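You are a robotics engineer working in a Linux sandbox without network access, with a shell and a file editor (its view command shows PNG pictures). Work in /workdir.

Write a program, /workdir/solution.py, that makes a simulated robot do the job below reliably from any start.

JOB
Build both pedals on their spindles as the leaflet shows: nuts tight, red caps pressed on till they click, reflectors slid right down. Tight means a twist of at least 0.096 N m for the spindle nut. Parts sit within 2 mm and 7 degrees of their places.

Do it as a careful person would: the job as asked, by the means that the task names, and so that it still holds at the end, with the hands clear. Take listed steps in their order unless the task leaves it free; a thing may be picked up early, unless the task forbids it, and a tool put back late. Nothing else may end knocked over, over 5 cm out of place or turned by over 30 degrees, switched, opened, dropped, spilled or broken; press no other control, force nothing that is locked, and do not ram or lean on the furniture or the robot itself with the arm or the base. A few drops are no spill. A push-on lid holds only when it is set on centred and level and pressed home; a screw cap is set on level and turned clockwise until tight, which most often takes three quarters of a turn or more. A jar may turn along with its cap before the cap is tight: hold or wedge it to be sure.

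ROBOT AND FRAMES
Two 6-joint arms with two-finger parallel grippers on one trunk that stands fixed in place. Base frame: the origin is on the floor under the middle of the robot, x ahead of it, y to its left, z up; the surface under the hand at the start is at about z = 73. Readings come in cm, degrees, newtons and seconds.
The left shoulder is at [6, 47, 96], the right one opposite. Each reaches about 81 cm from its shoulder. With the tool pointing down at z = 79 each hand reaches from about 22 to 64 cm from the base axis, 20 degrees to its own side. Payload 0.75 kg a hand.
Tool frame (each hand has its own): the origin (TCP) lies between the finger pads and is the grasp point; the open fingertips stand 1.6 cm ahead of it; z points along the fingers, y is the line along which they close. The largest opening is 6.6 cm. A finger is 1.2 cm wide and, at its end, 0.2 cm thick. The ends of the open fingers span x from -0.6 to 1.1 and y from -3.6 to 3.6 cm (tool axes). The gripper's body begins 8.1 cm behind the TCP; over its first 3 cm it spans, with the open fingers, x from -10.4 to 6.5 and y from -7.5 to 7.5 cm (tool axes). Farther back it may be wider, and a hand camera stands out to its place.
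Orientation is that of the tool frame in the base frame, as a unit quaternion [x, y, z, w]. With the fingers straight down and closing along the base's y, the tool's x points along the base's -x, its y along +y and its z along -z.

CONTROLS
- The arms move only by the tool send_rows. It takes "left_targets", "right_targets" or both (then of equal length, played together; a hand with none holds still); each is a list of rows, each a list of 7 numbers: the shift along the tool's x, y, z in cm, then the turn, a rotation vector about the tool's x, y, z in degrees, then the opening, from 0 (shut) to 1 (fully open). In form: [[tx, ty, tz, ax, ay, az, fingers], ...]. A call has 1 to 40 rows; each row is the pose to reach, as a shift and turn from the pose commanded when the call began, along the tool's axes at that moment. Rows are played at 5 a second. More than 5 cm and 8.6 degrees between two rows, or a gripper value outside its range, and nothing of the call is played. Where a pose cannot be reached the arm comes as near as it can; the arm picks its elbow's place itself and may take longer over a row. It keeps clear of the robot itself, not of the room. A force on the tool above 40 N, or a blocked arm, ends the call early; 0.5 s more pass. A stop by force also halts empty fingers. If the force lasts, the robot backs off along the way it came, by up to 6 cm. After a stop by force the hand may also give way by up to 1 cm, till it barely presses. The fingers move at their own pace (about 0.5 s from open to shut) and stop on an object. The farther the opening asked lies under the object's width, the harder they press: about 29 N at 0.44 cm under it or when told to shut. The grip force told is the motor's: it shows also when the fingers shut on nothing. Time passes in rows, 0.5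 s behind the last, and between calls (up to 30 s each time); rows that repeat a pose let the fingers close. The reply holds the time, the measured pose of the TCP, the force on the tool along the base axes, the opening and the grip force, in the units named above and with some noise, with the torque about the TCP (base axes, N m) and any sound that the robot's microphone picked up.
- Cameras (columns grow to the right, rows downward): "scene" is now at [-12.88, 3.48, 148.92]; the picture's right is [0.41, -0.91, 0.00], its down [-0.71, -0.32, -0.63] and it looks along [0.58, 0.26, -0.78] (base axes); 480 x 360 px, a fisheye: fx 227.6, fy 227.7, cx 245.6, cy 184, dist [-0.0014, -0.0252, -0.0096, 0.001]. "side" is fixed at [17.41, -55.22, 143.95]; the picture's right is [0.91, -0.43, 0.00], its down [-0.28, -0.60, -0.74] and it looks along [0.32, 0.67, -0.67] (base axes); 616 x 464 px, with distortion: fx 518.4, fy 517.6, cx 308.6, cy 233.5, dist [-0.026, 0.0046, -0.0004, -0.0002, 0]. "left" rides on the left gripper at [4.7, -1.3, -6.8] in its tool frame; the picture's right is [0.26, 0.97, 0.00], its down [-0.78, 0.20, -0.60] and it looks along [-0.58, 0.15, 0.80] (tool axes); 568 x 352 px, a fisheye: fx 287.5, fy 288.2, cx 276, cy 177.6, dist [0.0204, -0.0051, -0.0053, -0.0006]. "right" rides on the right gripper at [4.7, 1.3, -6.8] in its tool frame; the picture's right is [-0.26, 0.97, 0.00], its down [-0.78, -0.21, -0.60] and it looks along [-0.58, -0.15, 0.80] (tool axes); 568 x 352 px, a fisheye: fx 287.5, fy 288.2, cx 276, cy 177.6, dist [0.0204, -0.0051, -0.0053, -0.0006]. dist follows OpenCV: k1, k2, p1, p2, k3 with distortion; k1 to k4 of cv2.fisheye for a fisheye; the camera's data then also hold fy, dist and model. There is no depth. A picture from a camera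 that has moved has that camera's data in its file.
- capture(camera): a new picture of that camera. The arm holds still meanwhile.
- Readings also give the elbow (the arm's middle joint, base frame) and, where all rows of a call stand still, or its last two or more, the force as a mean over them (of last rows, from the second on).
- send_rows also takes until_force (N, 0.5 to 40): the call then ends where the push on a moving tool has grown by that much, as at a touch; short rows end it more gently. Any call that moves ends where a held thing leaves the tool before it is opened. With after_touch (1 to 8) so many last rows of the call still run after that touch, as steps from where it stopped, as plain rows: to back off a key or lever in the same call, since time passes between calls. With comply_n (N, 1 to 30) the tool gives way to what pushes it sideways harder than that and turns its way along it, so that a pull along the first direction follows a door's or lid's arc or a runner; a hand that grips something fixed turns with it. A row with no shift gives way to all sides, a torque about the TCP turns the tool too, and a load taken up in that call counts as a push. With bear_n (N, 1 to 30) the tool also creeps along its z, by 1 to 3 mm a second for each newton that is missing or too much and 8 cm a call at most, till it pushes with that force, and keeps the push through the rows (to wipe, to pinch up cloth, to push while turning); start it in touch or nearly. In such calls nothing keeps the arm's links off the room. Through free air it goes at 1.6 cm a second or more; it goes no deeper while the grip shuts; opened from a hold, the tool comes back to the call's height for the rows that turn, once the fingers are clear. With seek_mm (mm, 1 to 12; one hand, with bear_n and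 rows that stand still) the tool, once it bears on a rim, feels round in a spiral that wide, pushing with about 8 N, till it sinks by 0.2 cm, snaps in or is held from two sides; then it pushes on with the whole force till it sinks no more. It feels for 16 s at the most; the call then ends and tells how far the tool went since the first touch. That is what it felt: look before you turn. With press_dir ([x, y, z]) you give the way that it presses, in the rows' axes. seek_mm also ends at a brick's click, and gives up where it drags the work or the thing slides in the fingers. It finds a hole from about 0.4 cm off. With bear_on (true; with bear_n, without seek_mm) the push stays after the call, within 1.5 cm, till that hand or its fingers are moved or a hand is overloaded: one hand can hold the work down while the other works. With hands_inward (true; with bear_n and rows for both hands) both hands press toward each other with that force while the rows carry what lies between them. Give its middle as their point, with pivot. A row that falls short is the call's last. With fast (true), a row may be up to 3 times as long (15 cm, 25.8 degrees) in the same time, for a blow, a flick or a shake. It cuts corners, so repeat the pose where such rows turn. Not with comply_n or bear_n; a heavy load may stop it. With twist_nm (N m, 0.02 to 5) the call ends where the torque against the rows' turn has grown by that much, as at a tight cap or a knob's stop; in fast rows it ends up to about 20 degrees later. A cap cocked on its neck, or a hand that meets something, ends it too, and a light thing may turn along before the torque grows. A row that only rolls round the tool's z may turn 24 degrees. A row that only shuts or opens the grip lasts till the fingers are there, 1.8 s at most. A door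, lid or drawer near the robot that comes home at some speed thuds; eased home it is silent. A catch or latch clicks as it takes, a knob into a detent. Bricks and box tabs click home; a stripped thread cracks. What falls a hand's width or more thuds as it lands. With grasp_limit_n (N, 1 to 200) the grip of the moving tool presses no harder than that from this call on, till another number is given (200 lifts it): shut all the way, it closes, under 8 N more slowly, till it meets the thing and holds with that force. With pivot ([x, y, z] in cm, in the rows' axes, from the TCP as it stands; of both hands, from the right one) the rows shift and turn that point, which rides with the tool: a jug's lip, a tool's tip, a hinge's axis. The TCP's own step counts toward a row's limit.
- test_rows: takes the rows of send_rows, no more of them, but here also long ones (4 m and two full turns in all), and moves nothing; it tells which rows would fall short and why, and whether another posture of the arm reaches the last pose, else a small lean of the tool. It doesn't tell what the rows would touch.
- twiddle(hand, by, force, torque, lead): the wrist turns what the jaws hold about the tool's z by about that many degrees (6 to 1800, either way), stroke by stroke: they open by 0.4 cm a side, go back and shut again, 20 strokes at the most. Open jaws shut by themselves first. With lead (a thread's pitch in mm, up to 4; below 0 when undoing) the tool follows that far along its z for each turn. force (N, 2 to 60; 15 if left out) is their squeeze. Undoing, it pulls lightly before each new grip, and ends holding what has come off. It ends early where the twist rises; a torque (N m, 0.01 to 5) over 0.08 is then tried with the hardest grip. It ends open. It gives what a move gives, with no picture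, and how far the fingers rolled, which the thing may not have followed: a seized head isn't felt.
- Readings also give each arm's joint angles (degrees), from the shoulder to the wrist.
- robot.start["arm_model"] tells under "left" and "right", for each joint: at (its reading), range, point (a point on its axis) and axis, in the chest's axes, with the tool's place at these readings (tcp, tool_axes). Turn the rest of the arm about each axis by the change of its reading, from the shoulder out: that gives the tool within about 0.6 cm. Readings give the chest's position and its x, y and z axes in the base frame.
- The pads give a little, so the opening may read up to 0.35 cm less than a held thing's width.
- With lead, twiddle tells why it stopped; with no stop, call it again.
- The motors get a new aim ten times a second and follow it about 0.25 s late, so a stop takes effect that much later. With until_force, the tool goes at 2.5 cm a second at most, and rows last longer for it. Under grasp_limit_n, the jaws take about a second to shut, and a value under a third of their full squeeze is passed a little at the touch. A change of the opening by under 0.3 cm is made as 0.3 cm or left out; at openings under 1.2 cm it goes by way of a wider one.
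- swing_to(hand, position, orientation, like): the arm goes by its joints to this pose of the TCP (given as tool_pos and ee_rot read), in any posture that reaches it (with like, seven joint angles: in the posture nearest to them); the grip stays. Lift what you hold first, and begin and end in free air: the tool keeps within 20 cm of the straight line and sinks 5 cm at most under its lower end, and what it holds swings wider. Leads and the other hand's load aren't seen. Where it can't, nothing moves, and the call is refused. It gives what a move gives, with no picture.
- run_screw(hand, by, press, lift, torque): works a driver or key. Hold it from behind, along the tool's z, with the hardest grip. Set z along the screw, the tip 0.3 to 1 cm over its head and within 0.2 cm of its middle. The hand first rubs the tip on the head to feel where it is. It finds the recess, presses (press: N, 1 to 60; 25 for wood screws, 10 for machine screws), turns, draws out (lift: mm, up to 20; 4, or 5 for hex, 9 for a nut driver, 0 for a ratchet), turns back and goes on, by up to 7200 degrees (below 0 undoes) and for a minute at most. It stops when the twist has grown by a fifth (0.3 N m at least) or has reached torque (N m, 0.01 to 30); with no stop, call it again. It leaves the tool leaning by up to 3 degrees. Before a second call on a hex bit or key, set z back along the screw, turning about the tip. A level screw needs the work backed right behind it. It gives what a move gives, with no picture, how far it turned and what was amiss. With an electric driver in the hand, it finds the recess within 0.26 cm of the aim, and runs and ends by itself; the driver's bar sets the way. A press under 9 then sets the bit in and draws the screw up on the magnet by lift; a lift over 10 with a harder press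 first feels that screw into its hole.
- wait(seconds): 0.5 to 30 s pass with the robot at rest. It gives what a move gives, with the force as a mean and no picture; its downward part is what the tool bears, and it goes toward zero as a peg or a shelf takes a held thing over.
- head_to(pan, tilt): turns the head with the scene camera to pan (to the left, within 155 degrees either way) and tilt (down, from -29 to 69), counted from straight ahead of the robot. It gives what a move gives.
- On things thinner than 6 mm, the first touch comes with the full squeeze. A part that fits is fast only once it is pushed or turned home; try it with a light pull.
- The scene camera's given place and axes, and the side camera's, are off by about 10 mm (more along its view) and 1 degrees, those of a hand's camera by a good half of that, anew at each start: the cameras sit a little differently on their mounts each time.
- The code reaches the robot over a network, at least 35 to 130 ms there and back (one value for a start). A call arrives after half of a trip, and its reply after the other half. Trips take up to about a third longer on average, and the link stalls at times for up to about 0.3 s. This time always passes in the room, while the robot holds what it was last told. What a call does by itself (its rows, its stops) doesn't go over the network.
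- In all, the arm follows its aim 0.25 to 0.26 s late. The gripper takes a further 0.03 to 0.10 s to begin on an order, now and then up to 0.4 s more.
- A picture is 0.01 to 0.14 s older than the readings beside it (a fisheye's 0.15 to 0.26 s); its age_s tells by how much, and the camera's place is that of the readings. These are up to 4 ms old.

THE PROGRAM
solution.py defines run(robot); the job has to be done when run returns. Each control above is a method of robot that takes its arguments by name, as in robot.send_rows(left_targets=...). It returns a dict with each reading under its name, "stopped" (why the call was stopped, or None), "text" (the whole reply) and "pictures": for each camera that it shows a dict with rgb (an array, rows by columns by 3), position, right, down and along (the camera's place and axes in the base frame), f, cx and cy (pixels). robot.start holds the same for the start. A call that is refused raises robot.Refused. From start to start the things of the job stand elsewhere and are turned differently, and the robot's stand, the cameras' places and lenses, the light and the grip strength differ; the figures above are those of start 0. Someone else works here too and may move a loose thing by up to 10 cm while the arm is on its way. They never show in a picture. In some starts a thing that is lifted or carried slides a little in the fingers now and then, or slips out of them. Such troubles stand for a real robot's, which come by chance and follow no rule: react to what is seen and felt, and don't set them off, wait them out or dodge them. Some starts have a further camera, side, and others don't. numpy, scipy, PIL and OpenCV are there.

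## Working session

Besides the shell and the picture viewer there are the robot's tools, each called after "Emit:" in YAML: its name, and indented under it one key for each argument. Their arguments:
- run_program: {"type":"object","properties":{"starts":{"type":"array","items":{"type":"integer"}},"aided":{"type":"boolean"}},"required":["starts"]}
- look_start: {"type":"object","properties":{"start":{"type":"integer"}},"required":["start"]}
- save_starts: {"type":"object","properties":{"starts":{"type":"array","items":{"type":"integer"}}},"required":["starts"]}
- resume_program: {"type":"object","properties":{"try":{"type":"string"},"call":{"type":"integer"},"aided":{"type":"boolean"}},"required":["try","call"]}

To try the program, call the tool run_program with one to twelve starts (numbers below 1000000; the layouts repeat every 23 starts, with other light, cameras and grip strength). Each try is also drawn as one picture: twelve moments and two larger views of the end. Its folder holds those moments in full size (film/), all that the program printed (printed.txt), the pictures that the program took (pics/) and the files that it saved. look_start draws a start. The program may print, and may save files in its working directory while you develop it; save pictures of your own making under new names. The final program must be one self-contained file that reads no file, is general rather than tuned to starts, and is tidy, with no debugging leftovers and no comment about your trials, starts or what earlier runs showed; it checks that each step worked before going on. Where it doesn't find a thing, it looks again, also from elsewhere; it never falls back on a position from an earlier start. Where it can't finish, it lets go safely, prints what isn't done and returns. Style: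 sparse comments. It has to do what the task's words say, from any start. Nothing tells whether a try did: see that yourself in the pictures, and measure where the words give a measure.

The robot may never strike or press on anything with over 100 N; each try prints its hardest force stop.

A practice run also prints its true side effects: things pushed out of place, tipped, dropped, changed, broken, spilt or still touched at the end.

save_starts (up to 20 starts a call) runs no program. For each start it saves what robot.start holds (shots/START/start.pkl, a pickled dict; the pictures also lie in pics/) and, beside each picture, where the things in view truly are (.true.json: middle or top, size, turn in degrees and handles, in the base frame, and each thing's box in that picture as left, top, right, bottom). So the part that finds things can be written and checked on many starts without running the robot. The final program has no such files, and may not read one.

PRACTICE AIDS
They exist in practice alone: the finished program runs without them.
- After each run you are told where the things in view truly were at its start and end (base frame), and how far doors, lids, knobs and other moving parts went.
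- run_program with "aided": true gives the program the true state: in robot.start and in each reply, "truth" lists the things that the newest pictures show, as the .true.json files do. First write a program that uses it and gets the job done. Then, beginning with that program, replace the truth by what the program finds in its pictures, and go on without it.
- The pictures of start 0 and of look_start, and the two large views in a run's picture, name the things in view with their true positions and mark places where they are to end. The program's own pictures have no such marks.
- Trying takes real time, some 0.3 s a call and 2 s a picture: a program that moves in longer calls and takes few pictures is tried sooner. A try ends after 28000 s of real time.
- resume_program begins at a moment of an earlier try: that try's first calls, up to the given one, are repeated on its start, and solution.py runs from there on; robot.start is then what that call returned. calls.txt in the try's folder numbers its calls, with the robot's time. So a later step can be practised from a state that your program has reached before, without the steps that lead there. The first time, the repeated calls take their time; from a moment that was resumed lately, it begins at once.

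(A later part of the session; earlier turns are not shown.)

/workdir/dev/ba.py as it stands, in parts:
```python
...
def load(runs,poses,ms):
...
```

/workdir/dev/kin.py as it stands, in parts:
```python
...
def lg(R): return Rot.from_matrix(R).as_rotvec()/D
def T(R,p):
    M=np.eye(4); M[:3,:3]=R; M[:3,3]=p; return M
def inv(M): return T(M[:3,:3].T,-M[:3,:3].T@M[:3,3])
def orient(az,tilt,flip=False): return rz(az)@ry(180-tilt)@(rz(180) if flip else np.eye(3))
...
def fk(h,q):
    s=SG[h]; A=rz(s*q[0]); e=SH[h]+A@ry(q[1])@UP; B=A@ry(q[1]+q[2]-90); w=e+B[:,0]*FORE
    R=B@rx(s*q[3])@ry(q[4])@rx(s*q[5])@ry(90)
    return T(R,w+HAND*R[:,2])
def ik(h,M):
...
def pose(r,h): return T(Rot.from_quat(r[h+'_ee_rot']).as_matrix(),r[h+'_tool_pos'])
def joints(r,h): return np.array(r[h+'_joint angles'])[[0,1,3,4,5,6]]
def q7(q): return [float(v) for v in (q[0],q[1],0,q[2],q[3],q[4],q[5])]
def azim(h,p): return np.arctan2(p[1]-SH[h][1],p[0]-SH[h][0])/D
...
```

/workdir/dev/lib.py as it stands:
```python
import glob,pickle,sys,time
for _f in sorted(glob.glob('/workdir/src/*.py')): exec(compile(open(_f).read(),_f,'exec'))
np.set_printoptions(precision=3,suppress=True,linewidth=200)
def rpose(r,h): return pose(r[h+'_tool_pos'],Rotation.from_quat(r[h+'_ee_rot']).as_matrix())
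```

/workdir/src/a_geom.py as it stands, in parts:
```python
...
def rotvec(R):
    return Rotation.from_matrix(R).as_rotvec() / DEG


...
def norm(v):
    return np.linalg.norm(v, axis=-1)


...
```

View /tmp/a.png

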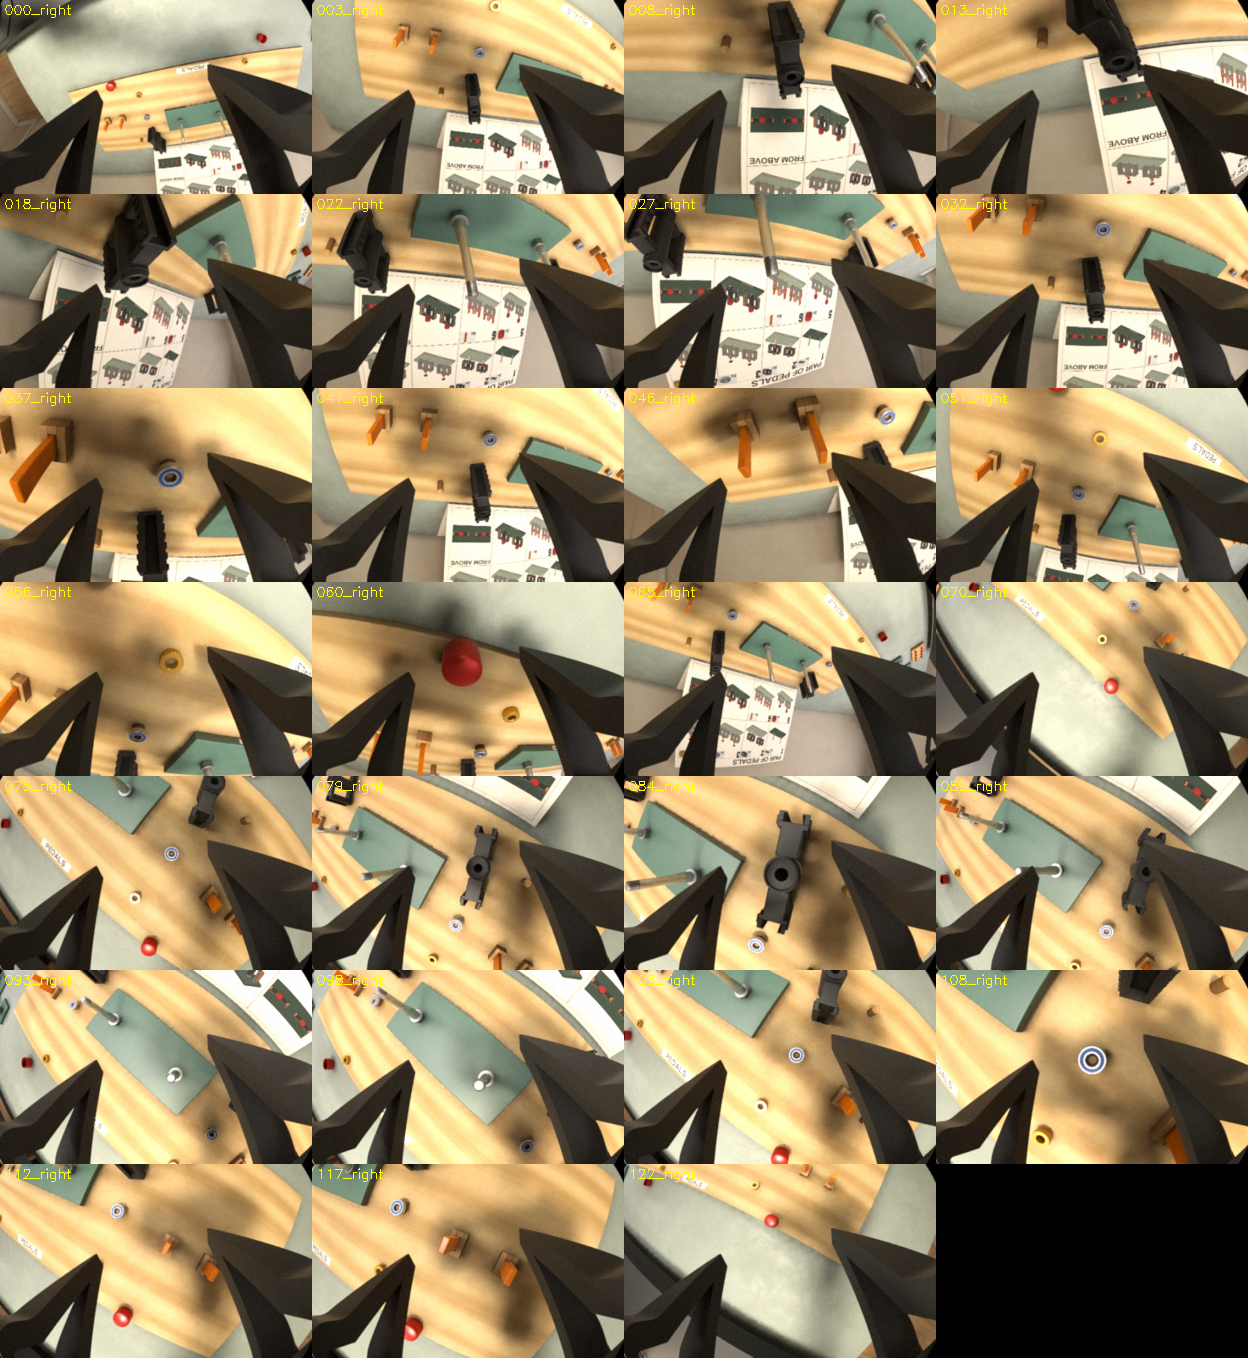

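```bash
cd /workdir; cat > /tmp/c.py <<'E'
import sys; sys.path.insert(0,'/workdir/dev')
from kin import *
np.set_printoptions(precision=3,suppress=True,linewidth=200)
log=pickle.load(open('runs/005_start1/log.pkl','rb'))
for e in log[1:8]+log[-4:]:
    h,r=e[0],e[1]; q=joints(r,h); M=pose(r,h); qi=min(ik(h,M),key=lambda a:np.linalg.norm(a-q))
    print(h,r[h+'_joint angles'],r[h+'_tool_pos'],r[h+'_ee_rot'],qi-q)
print(log[7][1]['text'])
E
python /tmp/c.py
cat > solution.py <<'E'
import sys; sys.path.insert(0,'/workdir/dev')
from kin import *
def run(robot):
    log=[]; h='right'
    y0=np.mean([t['centre'][1] for t in robot.start['truth'] if t['name']=='pedal bearing'])
    p=np.array([57,y0-9,94.]); M=T(orient(azim(h,p)-20,40,True),p)
    qs=ik(h,M) or ik(h,T(orient(azim(h,p)+20,40,True),p)); q0=qs[0]; M=fk(h,q0)
    r=robot.swing_to(hand=h,position=p.tolist(),orientation=Rot.from_matrix(M[:3,:3]).as_quat().tolist(),like=q7(q0))
    st={'cmd':M}
    def to(q,n=1,pic=False,tag=''):
        N=fk(h,q); d=inv(st['cmd'])@N; row=list(d[:3,3])+list(lg(d[:3,:3]))+[0.6]
        r=robot.send_rows(right_targets=[[float(v) for v in row]]*n); st['cmd']=N
        log.append((tag,q.copy(),r,None))
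        if pic:
            r=robot.wait(seconds=0.5); log.append(('pic',q.copy(),r,robot.capture(camera=h)['pictures'][h]))
    to(q0,1,True)
    for k in range(3): log.append(('wait',q0,robot.wait(seconds=2),None))
    for j,a in enumerate((0.15,0.6,0.4,0.3,0.3,0.4)):
        for k in list(range(1,5))+list(range(3,-5,-1))+list(range(-3,1)):
            q=q0.copy(); q[j]+=k*a; to(q,1,abs(k)==4,f'j{j}')
    pickle.dump((robot.start,log),open('log.pkl','wb'))
E
```

```text
right [28.6, 12.6, 0.0, 88.1, 0.0, 81.8, 0.2] [42.01, -27.4, 98.47] [-0.245, 0.969, -0.005, -0.02] [-0.047 -0.028  0.012  0.014 -0.12  -0.028]
right [33.0, 32.2, 0.0, 71.0, 0.0, 78.0, 0.1] [47.77, -19.82, 91.35] [-0.283, 0.959, -0.003, -0.01] [ 0.053  0.063 -0.017 -0.002 -0.049  0.071]
right [35.0, 32.2, 0.0, 74.5, -14.7, 52.9, 35.8] [54.92, -17.72, 91.37] [-0.051, 0.976, 0.008, 0.209] [-0.012  0.033 -0.055 -0.06   0.084  0.007]
right [27.1, 32.3, 0.0, 74.6, 14.7, 52.8, -35.7] [54.79, -17.53, 91.2] [-0.459, 0.864, 0.1, 0.183] [-0.006  0.022  0.003 -0.071 -0.045  0.039]
right [23.5, 3.1, 0.0, 105.7, 17.0, 47.1, 145.6] [44.95, -25.44, 98.39] [0.883, 0.402, 0.217, -0.107] [-0.079 -0.015 -0.093  0.043  0.198 -0.078]
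right [26.1, 16.6, 0.0, 111.2, 10.8, 33.7, 154.0] [44.97, -25.64, 85.87] [0.913, 0.369, 0.159, -0.064] [-0.043 -0.023  0.026 -0.056  0.101  0.072]
right [26.1, 16.7, 0.0, 111.3, 10.7, 33.9, 154.1] [44.9, -25.66, 85.73] [0.914, 0.369, 0.157, -0.063] [ 0.031  0.018 -0.038 -0.203 -0.053  0.268]
left [38.4, 55.4, 0.0, 42.5, 17.8, 44.3, 153.0] [58.29, 0.09, 88.8] [0.825, -0.446, 0.304, 0.169] [ 0.029  0.104 -0.068 -0.084  0.043  0.145]
left [33.2, 58.7, 0.0, 41.5, 47.4, 48.4, 114.2] [58.16, -0.2, 88.88] [0.707, -0.556, 0.338, 0.278] [-0.062  0.039 -0.115 -0.105  0.213  0.22 ]
left [24.6, 28.1, 0.0, 90.6, 15.7, 36.3, 151.1] [54.12, 21.49, 87.54] [0.904, -0.355, 0.218, 0.094] [-0.016  0.038 -0.079 -0.123  0.045  0.068]
left [31.1, -2.3, 0.0, 111.7, 13.7, 44.7, 152.9] [40.19, 22.53, 98.65] [0.877, -0.414, 0.218, 0.108] [-0.021  0.077 -0.101 -0.105  0.111  0.164]
time: 28.9
left_tool_pos: [38.99, 21.5, 97.99]
left_ee_rot: [0.001, 1.0, 0.004, -0.004]
left_force: [0.5, -0.2, 0.1]
left_mean force: [-0.17, 0.14, -0.28]
left_moment: [-0.04, 0.01, -0.03]
left_width: 6.6
left_grip_force: 0.1
left_joint angles: [37.7, 13.0, 0.0, 88.4, 0.0, 79.4, 37.6]
left_elbow: [15.9, 39.31, 123.91]
right_tool_pos: [44.9, -25.66, 85.73]
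right_ee_rot: [0.914, 0.369, 0.157, -0.063]
right_force: [-2.6, -0.8, 1.7]
right_mean force: [-1.81, -1.32, 1.6]
right_moment: [0.05, -0.15, 0.01]
right_width: 4.6
right_grip_force: 0.0
right_joint angles: [26.1, 16.7, 0.0, 111.3, 10.7, 33.9, 154.1]
right_elbow: [18.9, -40.7, 123.0]
chest position: [0.01, 0.0, 96.0]
chest axes: [[1.0, 0.0, 0.0], [0.0, 1.0, 0.0], [0.0, 0.0, 1.0]]
head pan, tilt: [-6.9, 34.9]
```

Emit:
run_program:
  starts: [0,1,2]
  aided: true

```text
start 0: the program ran to its end; ended at 110 s after 127 calls; force stops 0; side effects: none; picture: runs/006_start0/film.png
truly, at the start (base frame, cm): pedal body middle [65.6, 16.8, 77.7], turned 28.0 degrees; pedal bearing middle [55.5, 16.0, 75.3], turned -90.0 degrees; amber reflector middle [54.5, 24.0, 77.0], turned -90.0 degrees; amber reflector middle [54.5, 29.5, 77.0], turned -90.0 degrees; pedal body middle [64.7, -15.7, 77.7], turned 19.0 degrees; pedal bearing middle [55.5, -17.0, 75.3], turned -90.0 degrees; amber reflector middle [54.5, -25.0, 77.0], turned -90.0 degrees; amber reflector middle [54.5, -30.5, 77.0], turned -90.0 degrees; spindle nut middle [42.9, 14.9, 74.6], turned 28.0 degrees; dust cap middle [36.8, 20.6, 74.1], turned -153.0 degrees; spindle nut middle [47.0, -17.0, 74.6], turned -90.0 degrees; dust cap middle [41.9, -23.9, 75.3], turned -177.0 degrees; blue nipple driver middle [36.2, 49.0, 79.6], turned -90.0 degrees; rim plug middle [25.3, 47.6, 75.2], turned -90.0 degrees; driver holder middle [36.0, 49.0, 75.3], turned -90.0 degrees; rim plug middle [21.7, 47.6, 75.2], turned -90.0 degrees
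truly, at the end (base frame, cm): pedal body middle [65.6, 16.8, 77.7], turned 28.0 degrees; pedal bearing middle [55.5, 16.0, 75.3], turned -90.0 degrees; amber reflector middle [54.5, 24.0, 77.0], turned -90.0 degrees; amber reflector middle [54.5, 29.5, 77.0], turned -90.0 degrees; pedal body middle [64.7, -15.7, 77.7], turned 19.0 degrees; pedal bearing middle [55.5, -17.0, 75.3], turned -90.0 degrees; amber reflector middle [54.5, -25.0, 77.0], turned -90.0 degrees; amber reflector middle [54.5, -30.5, 77.0], turned -90.0 degrees; spindle nut middle [42.9, 14.9, 74.6], turned 28.0 degrees; dust cap middle [36.8, 20.6, 74.1], turned -153.0 degrees; spindle nut middle [47.0, -17.0, 74.6], turned -90.0 degrees; dust cap middle [41.9, -23.9, 75.3], turned -177.0 degrees; pedal holder middle [58.5, -0.5, 79.6], turned -90.0 degrees; pedal parts board middle [56.5, -0.5, 74.7], turned -90.0 degrees; pedal leaflet middle [83.8, 1.3, 86.3], turned -91.0 degrees; blue nipple driver middle [36.2, 49.0, 79.6], turned -90.0 degrees

start 1: the program ran to its end; ended at 106 s after 127 calls; force stops 0; side effects: none; picture: runs/006_start1/film.png
truly, at the start (base frame, cm): pedal body middle [67.1, 13.0, 77.7], turned 76.0 degrees; pedal bearing middle [55.5, 11.0, 75.3], turned -90.0 degrees; amber reflector middle [54.5, 19.0, 77.0], turned -90.0 degrees; amber reflector middle [54.5, 24.5, 77.0], turned -90.0 degrees; pedal body middle [69.0, -25.4, 77.7], turned -108.0 degrees; pedal bearing middle [55.5, -22.0, 75.3], turned -90.0 degrees; amber reflector middle [54.5, -30.0, 77.0], turned -90.0 degrees; amber reflector middle [54.5, -35.5, 77.0], turned -90.0 degrees; spindle nut middle [42.8, 1.6, 74.6], turned 107.0 degrees; dust cap middle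 [39.1, 14.4, 74.1], turned -82.0 degrees; spindle nut middle [47.0, -22.0, 74.6], turned -90.0 degrees; dust cap middle [43.2, -26.7, 75.3], turned -118.0 degrees; blue nipple driver middle [36.2, 44.0, 79.6], turned -90.0 degrees; driver holder middle [36.0, 44.0, 75.3], turned -90.0 degrees; rim plug middle [25.3, 42.6, 75.2], turned -90.0 degrees; rim plug middle [21.7, 42.6, 75.2], turned -90.0 degrees
truly, at the end (base frame, cm): pedal body middle [67.1, 13.0, 77.7], turned 76.0 degrees; pedal bearing middle [55.5, 11.0, 75.3], turned -90.0 degrees; amber reflector middle [54.5, 19.0, 77.0], turned -90.0 degrees; amber reflector middle [54.5, 24.5, 77.0], turned -90.0 degrees; pedal body middle [69.0, -25.4, 77.7], turned -108.0 degrees; pedal bearing middle [55.5, -22.0, 75.3], turned -90.0 degrees; amber reflector middle [54.5, -30.0, 77.0], turned -90.0 degrees; amber reflector middle [54.5, -35.5, 77.0], turned -90.0 degrees; spindle nut middle [42.8, 1.6, 74.6], turned 107.0 degrees; dust cap middle [39.1, 14.4, 74.1], turned -82.0 degrees; spindle nut middle [47.0, -22.0, 74.6], turned -90.0 degrees; dust cap middle [43.2, -26.7, 75.3], turned -118.0 degrees; pedal holder middle [58.5, -5.5, 79.6], turned -90.0 degrees; pedal parts board middle [56.5, -5.5, 74.7], turned -90.0 degrees; blue nipple driver middle [36.2, 44.0, 79.6], turned -90.0 degrees; pedal leaflet middle [83.2, -5.5, 86.3], turned -90.0 degrees

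start 2: the program ran to its end; ended at 100 s after 127 calls; force stops 0; side effects: none; picture: runs/006_start2/film.png
truly, at the start (base frame, cm): pedal body middle [66.1, 23.5, 77.7], turned -23.0 degrees; pedal bearing middle [55.5, 21.0, 75.3], turned -90.0 degrees; amber reflector middle [54.5, 29.0, 77.0], turned -90.0 degrees; amber reflector middle [54.5, 34.5, 77.0], turned -90.0 degrees; pedal body middle [67.6, -16.1, 77.7], turned -52.0 degrees; pedal bearing middle [55.5, -12.0, 75.3], turned -90.0 degrees; amber reflector middle [54.5, -20.0, 77.0], turned -90.0 degrees; amber reflector middle [54.5, -25.5, 77.0], turned -90.0 degrees; spindle nut middle [41.1, 26.9, 74.6], turned 125.0 degrees; dust cap middle [46.5, 29.0, 75.3], turned -90.0 degrees; spindle nut middle [47.0, -12.0, 74.6], turned -90.0 degrees; dust cap middle [39.4, -17.0, 74.6], turned -49.0 degrees; blue nipple driver middle [36.2, 54.0, 79.6], turned -90.0 degrees; pedal parts board middle [56.5, 4.5, 74.7], turned -90.0 degrees; rim plug middle [25.3, 52.6, 75.2], turned -90.0 degrees; pedal holder middle [58.5, 4.5, 79.6], turned -90.0 degrees
truly, at the end (base frame, cm): pedal body middle [66.1, 23.5, 77.7], turned -23.0 degrees; pedal bearing middle [55.5, 21.0, 75.3], turned -90.0 degrees; amber reflector middle [54.5, 29.0, 77.0], turned -90.0 degrees; amber reflector middle [54.5, 34.5, 77.0], turned -90.0 degrees; pedal body middle [67.6, -16.1, 77.7], turned -52.0 degrees; pedal bearing middle [55.5, -12.0, 75.3], turned -90.0 degrees; amber reflector middle [54.5, -20.0, 77.0], turned -90.0 degrees; amber reflector middle [54.5, -25.5, 77.0], turned -90.0 degrees; spindle nut middle [41.1, 26.9, 74.6], turned 125.0 degrees; dust cap middle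 [46.5, 29.0, 75.3], turned -90.0 degrees; spindle nut middle [47.0, -12.0, 74.6], turned -90.0 degrees; dust cap middle [39.4, -17.0, 74.6], turned -49.0 degrees; pedal holder middle [58.5, 4.5, 79.6], turned -90.0 degrees; pedal parts board middle [56.5, 4.5, 74.7], turned -90.0 degrees; pedal leaflet middle [83.9, 3.7, 86.3], turned -89.0 degrees; blue nipple driver middle [36.2, 54.0, 79.6], turned -90.0 degrees
```

```bash
cd /workdir; cat > dev/t4.py <<'E'
from pm import *
import kin
def jac(h,q):
    M=kin.fk(h,q); J=[]
    for i in range(6):
        d=q.copy(); d[i]+=1e-3; N=kin.fk(h,d); J.append(np.r_[(N[:3,3]-M[:3,3])/100/(1e-3*DEG),rotvec(N[:3,:3]@M[:3,:3].T)/1e-3])
    return np.array(J).T
def getq(r,h):
    q=kin.joints(r,h); M=kin.pose(r,h); F=kin.fk(h,q); J=jac(h,q); J[:3]*=100*DEG
    e=np.r_[M[:3,3]-F[:3,3],rotvec(M[:3,:3]@F[:3,:3].T)]; W=np.array([1/.008]*3+[1/.05]*3)
    A=np.vstack([J*W[:,None],np.eye(6)/.04]); return q+np.linalg.lstsq(A,np.r_[e*W,np.zeros(6)],rcond=None)[0]
if __name__=='__main__':
  h='right'
  W=1200;im=np.full((900,W,3),255,np.uint8)
  for k,run in enumerate(sorted(glob.glob('/workdir/runs/006_*'))):
    st,log=pickle.load(open(run+'/log.pkl','rb')); q0=log[0][1]; r0=getq(log[0][2],h)
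    print(run,q0,[np.round(q0-getq(e[2],h),2) for e in log[:5:2]])
    for j in range(6):
        L=[e for e in log if e[0]==f'j{j}']; C=np.array([e[1][j]-q0[j] for e in L]); Q=np.array([getq(e[2],h)[j]-q0[j] for e in L])
        Tq=np.array([(jac(h,q0).T@np.r_[e[2][h+'_force'],e[2][h+'_moment']])[j] for e in L])
        f=np.polyfit(C-Q,Tq,1)
        print(j,'e',np.round(C-Q,2),'Nm/deg',np.round(f,2),'res',np.std(Tq-np.polyval(f,C-Q)).round(3))
        if k==0: print('   tq',np.round(Tq,2))
E
cd dev; python t4.py
```

```text
/workdir/runs/006_start0 [  41.224   35.833   68.719  -24.457   40.815 -141.433] [array([-0.16, -0.51, -0.14, -0.06,  0.05, -0.15]), array([-0.12, -0.58, -0.28, -0.1 ,  0.11, -0.15]), array([-0.09, -0.65, -0.36, -0.1 ,  0.1 , -0.16])]
0 e [ 0.06  0.21  0.18  0.16 -0.01 -0.15 -0.15 -0.2  -0.15 -0.08 -0.2  -0.2   0.01  0.18  0.26  0.24] Nm/deg [-0.56 -0.04] res 0.369
   tq [-0.16 -0.42 -0.68 -0.44  0.31  0.8  -0.06  0.09 -0.41  0.45 -0.45  0.03 -0.09  0.17 -0.22  0.3 ]
1 e [-0.31 -0.43 -0.46 -0.28 -1.03 -1.62 -2.23 -2.78 -2.93 -2.96 -2.98 -2.86 -2.19 -1.57 -0.97 -0.38] Nm/deg [-0.82 -1.01] res 0.553
   tq [-0.55 -0.25 -0.69 -1.15  0.86  0.24  1.34  1.54  1.23  0.76  1.39  1.19  1.47  0.33 -1.69 -0.82]
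2 e [-0.24 -0.07  0.04 -0.3  -0.67 -0.43 -0.55 -0.88 -0.6  -0.72 -0.47 -0.76 -0.38 -0.22 -0.55 -0.29] Nm/deg [-2.07 -0.12] res 1.274
   tq [-1.24 -0.39 -0.67 -0.21  0.73  2.59  2.57  0.71  2.37  0.92  2.76  1.04  1.68 -0.26 -1.6   1.79]
3 e [ 0.02  0.14 -0.19  0.09 -0.18  0.02 -0.25 -0.17 -0.47 -0.76 -0.11 -0.3   0.01 -0.07  0.21  0.26] Nm/deg [-0.13 -0.06] res 0.09
   tq [ 0.03 -0.05 -0.22 -0.18 -0.11 -0.15 -0.02 -0.03  0.13 -0.02  0.08  0.05  0.04 -0.03 -0.15 -0.03]
4 e [-0.28 -0.    0.11  0.28 -0.12 -0.6  -0.22 -0.51 -0.76 -0.65 -0.42 -0.7  -0.17  0.11 -0.53 -0.23] Nm/deg [-2.34 -0.25] res 0.41
   tq [ 0.73 -0.37 -0.06 -0.71  0.58  1.59 -0.47  0.46  1.69  1.33  0.15  1.62 -0.54 -0.45  1.35  0.14]
5 e [ 0.36 -0.04  0.44  0.47  0.03 -0.27 -0.56  0.02 -0.07 -0.47 -0.45 -0.66 -0.22  0.18  0.09  0.5 ] Nm/deg [-0.11  0.01] res 0.031
   tq [ 0.02  0.01 -0.03 -0.04 -0.02  0.08  0.   -0.02  0.01  0.06  0.07  0.12  0.07 -0.03 -0.04 -0.06]
/workdir/runs/006_start1 [  37.689   30.13    78.653  -26.949   37.12  -138.125] [array([-0.15, -0.35, -0.11,  0.41, -0.16, -0.46]), array([-0.17, -0.41, -0.15,  0.41, -0.27, -0.42]), array([-0.15, -0.45, -0.26,  0.41, -0.29, -0.46])]
0 e [ 0.01  0.16  0.13  0.12 -0.09 -0.17 -0.21 -0.2  -0.22 -0.16 -0.12 -0.07  0.13  0.26  0.24  0.15] Nm/deg [-1.18 -0.02] res 0.348
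1 e [-0.41 -0.48 -0.46 -0.4  -1.15 -1.74 -2.34 -2.81 -2.77 -2.91 -2.95 -2.78 -2.1  -1.5  -0.9  -0.28] Nm/deg [-0.76 -0.99] res 0.448
2 e [ 0.09 -0.25  0.08 -0.13 -0.52 -0.7  -0.71 -0.67 -0.72 -0.37 -0.24 -0.16  0.22  0.47  0.1   0.25] Nm/deg [-3.76 -0.04] res 1.382
3 e [ 0.11  0.25  0.46  0.56  0.27 -0.06 -0.38 -0.37 -0.17  0.02  0.06 -0.07 -0.06  0.17 -0.06 -0.35] Nm/deg [-0.29 -0.07] res 0.092
4 e [ 0.33  0.19  0.2   0.51  0.18 -0.13 -0.27 -0.47 -0.19 -0.47 -0.61  0.03  0.01  0.31  0.21  0.47] Nm/deg [-1.33  0.22] res 0.316
5 e [ 0.17  0.37 -0.06  0.34 -0.03 -0.04  0.27 -0.12 -0.51 -0.36 -0.24 -0.1   0.19 -0.28  0.29 -0.21] Nm/deg [0.   0.01] res 0.029
/workdir/runs/006_start2 [  44.426   43.102   55.597  -21.82    46.093 -145.139] [array([-0.14, -0.41, -0.42,  0.06,  0.08, -0.16]), array([-0.1 , -0.49, -0.47,  0.06,  0.1 , -0.19]), array([-0.09, -0.6 , -0.49,  0.08,  0.08, -0.15])]
0 e [ 0.06  0.17  0.29  0.18 -0.   -0.15 -0.19 -0.1  -0.15 -0.15 -0.11 -0.25 -0.07  0.11  0.16  0.08] Nm/deg [-1.82 -0.33] res 0.449
1 e [-0.33 -0.54 -0.42 -0.54 -1.17 -1.78 -2.37 -2.91 -3.28 -3.08 -3.29 -3.   -2.35 -1.72 -1.13 -0.57] Nm/deg [-0.73 -0.92] res 0.671
2 e [-0.    0.2   0.2   0.02 -0.26 -0.38 -0.27  0.09 -0.22 -0.59 -0.22 -0.04  0.31  0.08 -0.11  0.29] Nm/deg [-4.31  0.57] res 1.329
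3 e [ 0.47 -0.13  0.09  0.38  0.05 -0.26 -0.6  -0.43 -0.73 -0.62 -0.31 -0.24  0.08  0.15 -0.04  0.16] Nm/deg [-0.04 -0.04] res 0.09
4 e [ 0.37 -0.21  0.    0.21 -0.22 -0.3  -0.6  -0.49 -0.49 -0.69 -0.31 -0.55 -0.13  0.03  0.3  -0.42] Nm/deg [-1.39 -0.17] res 0.627
5 e [ 0.45  0.16  0.56  0.25 -0.12 -0.15 -0.35 -0.75 -0.15 -0.55 -0.04  0.03  0.46  0.25 -0.14  0.15] Nm/deg [-0.04  0.01] res 0.037
```

```bash
cd /workdir/dev; cat > /tmp/c.py <<'E'
import sys; sys.path.insert(0,'/workdir/dev')
from t4 import *
np.set_printoptions(precision=2,suppress=True,linewidth=200,formatter={'float':lambda x:f'{x:5.2f}'})
h='right'
st,log=pickle.load(open('/workdir/runs/006_start0/log.pkl','rb')); q0=log[0][1]
for e in log:
    if e[0] in('j0','j1','j4','wait','pic','') : 
        q=getq(e[2],h); print(f'{e[0]:4}',e[2]['time'],(e[1]-q0),q-q0,np.array(e[2][h+'_tool_pos'])-kin.fk(h,e[1])[:3,3],jac(h,q0).T@np.r_[e[2][h+'_force'],e[2][h+'_moment']])
print(log[20][2]['text'][:300])
E
python /tmp/c.py | head -64
```

```text
     4.4 [ 0.00  0.00  0.00  0.00  0.00  0.00] [ 0.16  0.51  0.14  0.06 -0.05  0.15] [-0.16  0.12 -0.66] [ 0.41 -1.83 -1.61 -0.07 -0.52  0.06]
pic  5.5 [ 0.00  0.00  0.00  0.00  0.00  0.00] [ 0.15  0.54  0.18  0.08 -0.08  0.15] [-0.17  0.10 -0.71] [ 0.37 -1.24 -1.06 -0.05 -0.29  0.03]
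wait 8.3 [ 0.00  0.00  0.00  0.00  0.00  0.00] [ 0.12  0.58  0.28  0.10 -0.11  0.15] [-0.18  0.06 -0.83] [ 0.38 -1.19 -0.92 -0.03 -0.24  0.01]
wait 11.0 [ 0.00  0.00  0.00  0.00  0.00  0.00] [ 0.10  0.59  0.37  0.08 -0.11  0.16] [-0.19  0.02 -0.89] [ 0.60 -1.53 -0.92  0.02 -0.18  0.03]
wait 13.6 [ 0.00  0.00  0.00  0.00  0.00  0.00] [ 0.09  0.65  0.36  0.10 -0.10  0.16] [-0.19  0.01 -0.96] [-0.16 -1.00 -0.42 -0.11  0.10  0.00]
j0   14.4 [ 0.15  0.00  0.00  0.00  0.00  0.00] [ 0.09  0.65  0.39  0.08 -0.11  0.12] [-0.10 -0.13 -0.98] [-0.16 -0.66  0.01  0.06  0.21  0.07]
j0   15.3 [ 0.30  0.00  0.00  0.00  0.00  0.00] [ 0.09  0.67  0.38  0.08 -0.13  0.16] [ 0.01 -0.27 -0.99] [-0.42 -0.20  0.90  0.07  0.71  0.04]
j0   16.1 [ 0.45  0.00  0.00  0.00  0.00  0.00] [ 0.27  0.67  0.36  0.00 -0.10  0.16] [ 0.01 -0.25 -0.97] [-0.68 -0.79 -0.11 -0.08  0.18  0.06]
j0   16.9 [ 0.60  0.00  0.00  0.00  0.00  0.00] [ 0.44  0.70  0.35 -0.12 -0.10  0.15] [ 0.02 -0.24 -0.99] [-0.44 -0.39  0.08  0.00  0.14  0.05]
pic  18.1 [ 0.60  0.00  0.00  0.00  0.00  0.00] [ 0.45  0.71  0.37 -0.11 -0.13  0.12] [ 0.01 -0.23 -1.01] [-0.49 -0.69  0.05 -0.07  0.21  0.01]
j0   19.0 [ 0.45  0.00  0.00  0.00  0.00  0.00] [ 0.46  0.71  0.38 -0.11 -0.12  0.12] [-0.10 -0.10 -1.02] [ 0.31 -0.63  0.10  0.06  0.24  0.01]
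j0   19.9 [ 0.30  0.00  0.00  0.00  0.00  0.00] [ 0.45  0.73  0.36 -0.12 -0.12  0.12] [-0.19  0.02 -1.03] [ 0.80 -0.53 -0.36  0.11 -0.10  0.02]
j0   20.7 [ 0.15  0.00  0.00  0.00  0.00  0.00] [ 0.30  0.74  0.40 -0.00 -0.11 -0.15] [-0.23  0.03 -1.08] [-0.06  0.51  1.03  0.03  0.64 -0.04]
j0   21.5 [ 0.00  0.00  0.00  0.00  0.00  0.00] [ 0.20  0.75  0.38  0.07 -0.10  0.05] [-0.27  0.09 -1.08] [ 0.09 -0.03  0.24 -0.04  0.14 -0.05]
j0   22.4 [-0.15  0.00  0.00  0.00  0.00  0.00] [-0.00  0.74  0.41  0.21 -0.11 -0.05] [-0.27  0.05 -1.10] [-0.41 -0.39  0.60 -0.04  0.56 -0.01]
j0   23.2 [-0.30  0.00  0.00  0.00  0.00  0.00] [-0.22  0.74  0.41  0.37 -0.11 -0.36] [-0.25  0.02 -1.11] [ 0.45 -0.65 -0.08  0.05  0.16  0.02]
j0   24.1 [-0.45  0.00  0.00  0.00  0.00  0.00] [-0.25  0.75  0.45  0.05  0.08 -0.05] [-0.31  0.02 -1.16] [-0.45 -0.39  0.95  0.03  0.74 -0.01]
j0   25.0 [-0.60  0.00  0.00  0.00  0.00  0.00] [-0.40  0.76  0.43  0.05  0.13 -0.06] [-0.32  0.02 -1.16] [ 0.03 -1.01 -0.22 -0.06  0.13 -0.01]
pic  26.1 [-0.60  0.00  0.00  0.00  0.00  0.00] [-0.45  0.77  0.43  0.04  0.12 -0.07] [-0.28 -0.03 -1.17] [-0.72 -0.13  0.49 -0.10  0.46  0.00]
j0   27.1 [-0.45  0.00  0.00  0.00  0.00  0.00] [-0.46  0.78  0.42  0.04  0.11 -0.08] [-0.17 -0.17 -1.18] [-0.09  0.28  1.63  0.17  1.05  0.00]
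j0   27.9 [-0.30  0.00  0.00  0.00  0.00  0.00] [-0.48  0.81  0.27  0.02  0.37 -0.10] [-0.05 -0.35 -1.15] [ 0.17  0.59  2.57  0.36  1.51  0.04]
j0   28.8 [-0.15  0.00  0.00  0.00  0.00  0.00] [-0.41  0.82  0.27  0.07  0.01 -0.07] [ 0.05 -0.32 -1.10] [-0.22 -0.39  0.06 -0.11  0.29 -0.04]
j0   29.6 [ 0.00  0.00  0.00  0.00  0.00  0.00] [-0.24  0.81  0.29  0.11  0.01 -0.04] [ 0.02 -0.31 -1.11] [ 0.30 -1.28 -1.27 -0.08 -0.45  0.01]
j1   30.4 [ 0.00  0.60  0.00  0.00  0.00  0.00] [-0.22  0.91  0.43  0.18 -0.17 -0.25] [-0.00 -0.25 -0.63] [-0.97 -0.55  0.63 -0.17  0.65 -0.04]
j1   31.3 [ 0.00  1.20  0.00  0.00  0.00  0.00] [-0.19  1.63  0.40  0.08 -0.02 -0.16] [-0.03 -0.28 -0.76] [-1.12 -0.25  1.72 -0.11  1.29 -0.06]
j1   32.1 [ 0.00  1.80  0.00  0.00  0.00  0.00] [-0.10  2.26  0.43 -0.11  0.03  0.26] [-0.09 -0.26 -0.80] [-0.60 -0.69  1.03  0.05  1.03  0.05]
j1   33.1 [ 0.00  2.40  0.00  0.00  0.00  0.00] [-0.09  2.68  0.54 -0.13 -0.39  0.13] [-0.07 -0.16 -0.60] [-0.01 -1.15 -0.20  0.00  0.16  0.03]
pic  34.3 [ 0.00  2.40  0.00  0.00  0.00  0.00] [-0.04  2.82  0.49 -0.18 -0.21  0.27] [-0.10 -0.17 -0.75] [ 0.02 -0.92  0.56  0.11  0.57  0.03]
j1   35.2 [ 0.00  1.80  0.00  0.00  0.00  0.00] [-0.02  2.83  0.29  0.26  0.31  0.04] [-0.23 -0.21 -1.40] [-0.54  0.86  2.90  0.22  1.73  0.00]
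j1   36.1 [ 0.00  1.20  0.00  0.00  0.00  0.00] [-0.02  2.82  0.25  0.26  0.31  0.04] [-0.25 -0.21 -2.03] [-0.42  0.24  0.97  0.03  0.56  0.01]
j1   36.9 [ 0.00  0.60  0.00  0.00  0.00  0.00] [-0.01  2.83  0.20  0.18  0.40  0.02] [-0.26 -0.25 -2.67] [-0.17  1.34  0.60  0.11 -0.02  0.03]
j1   37.8 [ 0.00  0.00  0.00  0.00  0.00  0.00] [-0.02  2.78  0.21  0.57  0.23 -0.54] [-0.31 -0.17 -3.29] [ 0.57  1.54 -0.67 -0.00 -0.95 -0.05]
j1   38.6 [ 0.00 -0.60  0.00  0.00  0.00  0.00] [ 0.00  2.33  0.20  0.30  0.03 -0.36] [-0.23 -0.12 -3.39] [ 0.57  1.23 -1.43 -0.01 -1.32  0.02]
j1   39.4 [ 0.00 -1.20  0.00  0.00  0.00  0.00] [ 0.01  1.76  0.17  0.24  0.00 -0.28] [-0.19 -0.08 -3.40] [-0.14  0.76 -1.41 -0.16 -1.25  0.01]
j1   40.2 [ 0.00 -1.80  0.00  0.00  0.00  0.00] [ 0.00  1.18  0.19  0.25 -0.01 -0.28] [-0.16 -0.07 -3.44] [ 0.78  1.39 -0.63  0.07 -1.05 -0.02]
j1   41.1 [ 0.00 -2.40  0.00  0.00  0.00  0.00] [ 0.01  0.46  0.22  0.27  0.20 -0.36] [-0.18 -0.10 -3.36] [ 0.64  1.19 -1.10  0.04 -1.17  0.01]
pic  42.2 [ 0.00 -2.40  0.00  0.00  0.00  0.00] [ 0.01  0.43  0.21  0.26  0.21 -0.37] [-0.18 -0.10 -3.32] [ 0.72  1.26 -0.87  0.01 -1.01 -0.05]
j1   43.2 [ 0.00 -1.80  0.00  0.00  0.00  0.00] [ 0.01  0.39  0.26  0.26  0.17 -0.36] [-0.18 -0.09 -2.64] [ 0.19  1.47 -0.17  0.12 -0.68  0.04]
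j1   44.0 [ 0.00 -1.20  0.00  0.00  0.00  0.00] [-0.00  0.37  0.36  0.08 -0.01 -0.14] [-0.15 -0.11 -1.99] [ 0.02  0.33 -0.63 -0.09 -0.56 -0.02]
j1   44.9 [ 0.00 -0.60  0.00  0.00  0.00  0.00] [-0.03  0.37  0.51  0.07 -0.08 -0.07] [-0.16 -0.15 -1.42] [ 0.12 -1.69 -2.20 -0.20 -0.95  0.03]
j1   45.7 [ 0.00  0.00  0.00  0.00  0.00  0.00] [-0.02  0.38  0.59 -0.21 -0.12  0.25] [-0.13 -0.18 -0.79] [ 0.17 -0.82 -0.97 -0.03 -0.44  0.04]
pic  50.2 [ 0.00  0.00  1.60  0.00  0.00  0.00] [-0.02  0.46  1.90  0.27 -0.00 -0.26] [-0.15 -0.08 -0.73] [-0.30 -0.53 -0.19 -0.07 -0.06  0.01]
pic  58.2 [ 0.00  0.00 -1.60  0.00  0.00  0.00] [ 0.00  0.54 -0.81  0.08  0.08  0.23] [-0.27 -0.22 -1.18] [-0.71 -0.48 -0.07 -0.08  0.29  0.05]
pic  66.1 [ 0.00  0.00  0.00  1.20  0.00  0.00] [-0.01  0.65  0.46  1.11 -0.02 -0.24] [-0.13 -0.16 -1.02] [ 0.64 -0.99 -1.30 -0.10 -0.58 -0.03]
pic  74.3 [ 0.00  0.00  0.00 -1.20  0.00  0.00] [ 0.01  0.69  0.45 -0.90  0.61 -0.05] [-0.31 -0.25 -1.21] [-0.83  1.05  2.26  0.15  1.26  0.05]
j4   78.6 [ 0.00  0.00  0.00  0.00  0.30  0.00] [ 0.04  0.76  0.28  0.10  0.58  0.04] [-0.19 -0.13 -1.09] [ 0.24  0.51  1.42  0.13  0.73 -0.05]
j4   79.4 [ 0.00  0.00  0.00  0.00  0.60  0.00] [ 0.03  0.77  0.25  0.16  0.60  0.05] [-0.15 -0.04 -1.04] [ 0.48 -0.63 -0.78 -0.05 -0.37 -0.01]
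j4   80.3 [ 0.00  0.00  0.00  0.00  0.90  0.00] [ 0.03  0.78  0.26  0.08  0.79  0.06] [-0.12 -0.02 -1.02] [-0.71 -0.76 -0.36 -0.11 -0.06  0.06]
j4   81.1 [ 0.00  0.00  0.00  0.00  1.20  0.00] [ 0.03  0.78  0.33 -0.03  0.92  0.07] [-0.11 -0.02 -1.04] [-0.03 -1.43 -1.50 -0.09 -0.71  0.06]
pic  82.2 [ 0.00  0.00  0.00  0.00  1.20  0.00] [ 0.03  0.77  0.39 -0.01  0.91  0.07] [-0.12 -0.03 -1.06] [ 0.33 -0.75 -1.16 -0.01 -0.67  0.05]
j4   83.2 [ 0.00  0.00  0.00  0.00  0.90  0.00] [ 0.03  0.75  0.38  0.01  1.02  0.07] [-0.18 -0.13 -1.11] [-0.21 -0.01  0.94  0.13  0.58  0.05]
j4   84.0 [ 0.00  0.00  0.00  0.00  0.60  0.00] [ 0.04  0.76  0.36 -0.04  1.20  0.06] [-0.25 -0.25 -1.19] [-0.63  1.30  2.84  0.20  1.59  0.00]
j4   85.0 [ 0.00  0.00  0.00  0.00  0.30  0.00] [ 0.03  0.82  0.30  0.08  0.52 -0.25] [-0.18 -0.13 -1.16] [ 0.32 -0.66 -1.04 -0.04 -0.47  0.01]
j4   85.8 [ 0.00  0.00  0.00  0.00  0.00  0.00] [ 0.03  0.83  0.30  0.08  0.51 -0.25] [-0.22 -0.20 -1.21] [-0.07 -0.77  0.15 -0.04  0.46 -0.01]
j4   86.6 [ 0.00  0.00  0.00  0.00 -0.30  0.00] [ 0.02  0.83  0.27  0.08  0.46 -0.24] [-0.24 -0.27 -1.24] [-1.01  0.77  2.57  0.07  1.69 -0.01]
j4   87.5 [ 0.00  0.00  0.00  0.00 -0.60  0.00] [ 0.05  0.81  0.26 -0.11  0.05  0.14] [-0.20 -0.24 -1.18] [-0.76  0.15  1.70 -0.03  1.33 -0.03]
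j4   88.5 [ 0.00  0.00  0.00  0.00 -0.90  0.00] [ 0.06  0.85  0.21 -0.01 -0.48  0.08] [-0.19 -0.14 -1.16] [ 0.40 -0.40 -0.04  0.04  0.15 -0.02]
j4   89.3 [ 0.00  0.00  0.00  0.00 -1.20  0.00] [ 0.03  0.84  0.05  0.26 -0.50 -0.24] [-0.19 -0.16 -1.11] [-0.26  1.05  2.78  0.17  1.62 -0.07]
pic  90.5 [ 0.00  0.00  0.00  0.00 -1.20  0.00] [ 0.04  0.85  0.06  0.18 -0.61 -0.17] [-0.17 -0.14 -1.10] [-0.04  0.04  0.87  0.07  0.72  0.01]
j4   91.5 [ 0.00  0.00  0.00  0.00 -0.90  0.00] [ 0.03  0.86  0.06  0.18 -0.73 -0.16] [-0.11 -0.03 -1.04] [-0.05 -1.03 -1.35 -0.16 -0.54  0.00]
j4   92.3 [ 0.00  0.00  0.00  0.00 -0.60  0.00] [ 0.03  0.87  0.06  0.09 -0.71 -0.15] [-0.06  0.03 -1.00] [ 0.01 -0.89 -0.82 -0.03 -0.45  0.02]
j4   93.1 [ 0.00  0.00  0.00  0.00 -0.30  0.00] [ 0.06  0.88  0.17  0.06  0.23 -0.05] [-0.20 -0.15 -1.18] [-0.94  0.22  2.03  0.05  1.35 -0.01]
j4   93.9 [ 0.00  0.00  0.00  0.00  0.00  0.00] [ 0.07  0.87  0.19 -0.03  0.23  0.08] [-0.16 -0.08 -1.13] [-0.21 -0.51 -0.07 -0.02  0.14  0.02]
pic  98.4 [ 0.00  0.00  0.00  0.00  0.00  1.60] [ 0.05  0.90  0.16  0.20  0.39  1.17] [-0.19 -0.10 -1.19] [-0.78  0.19  0.98 -0.10  0.73 -0.07]
```

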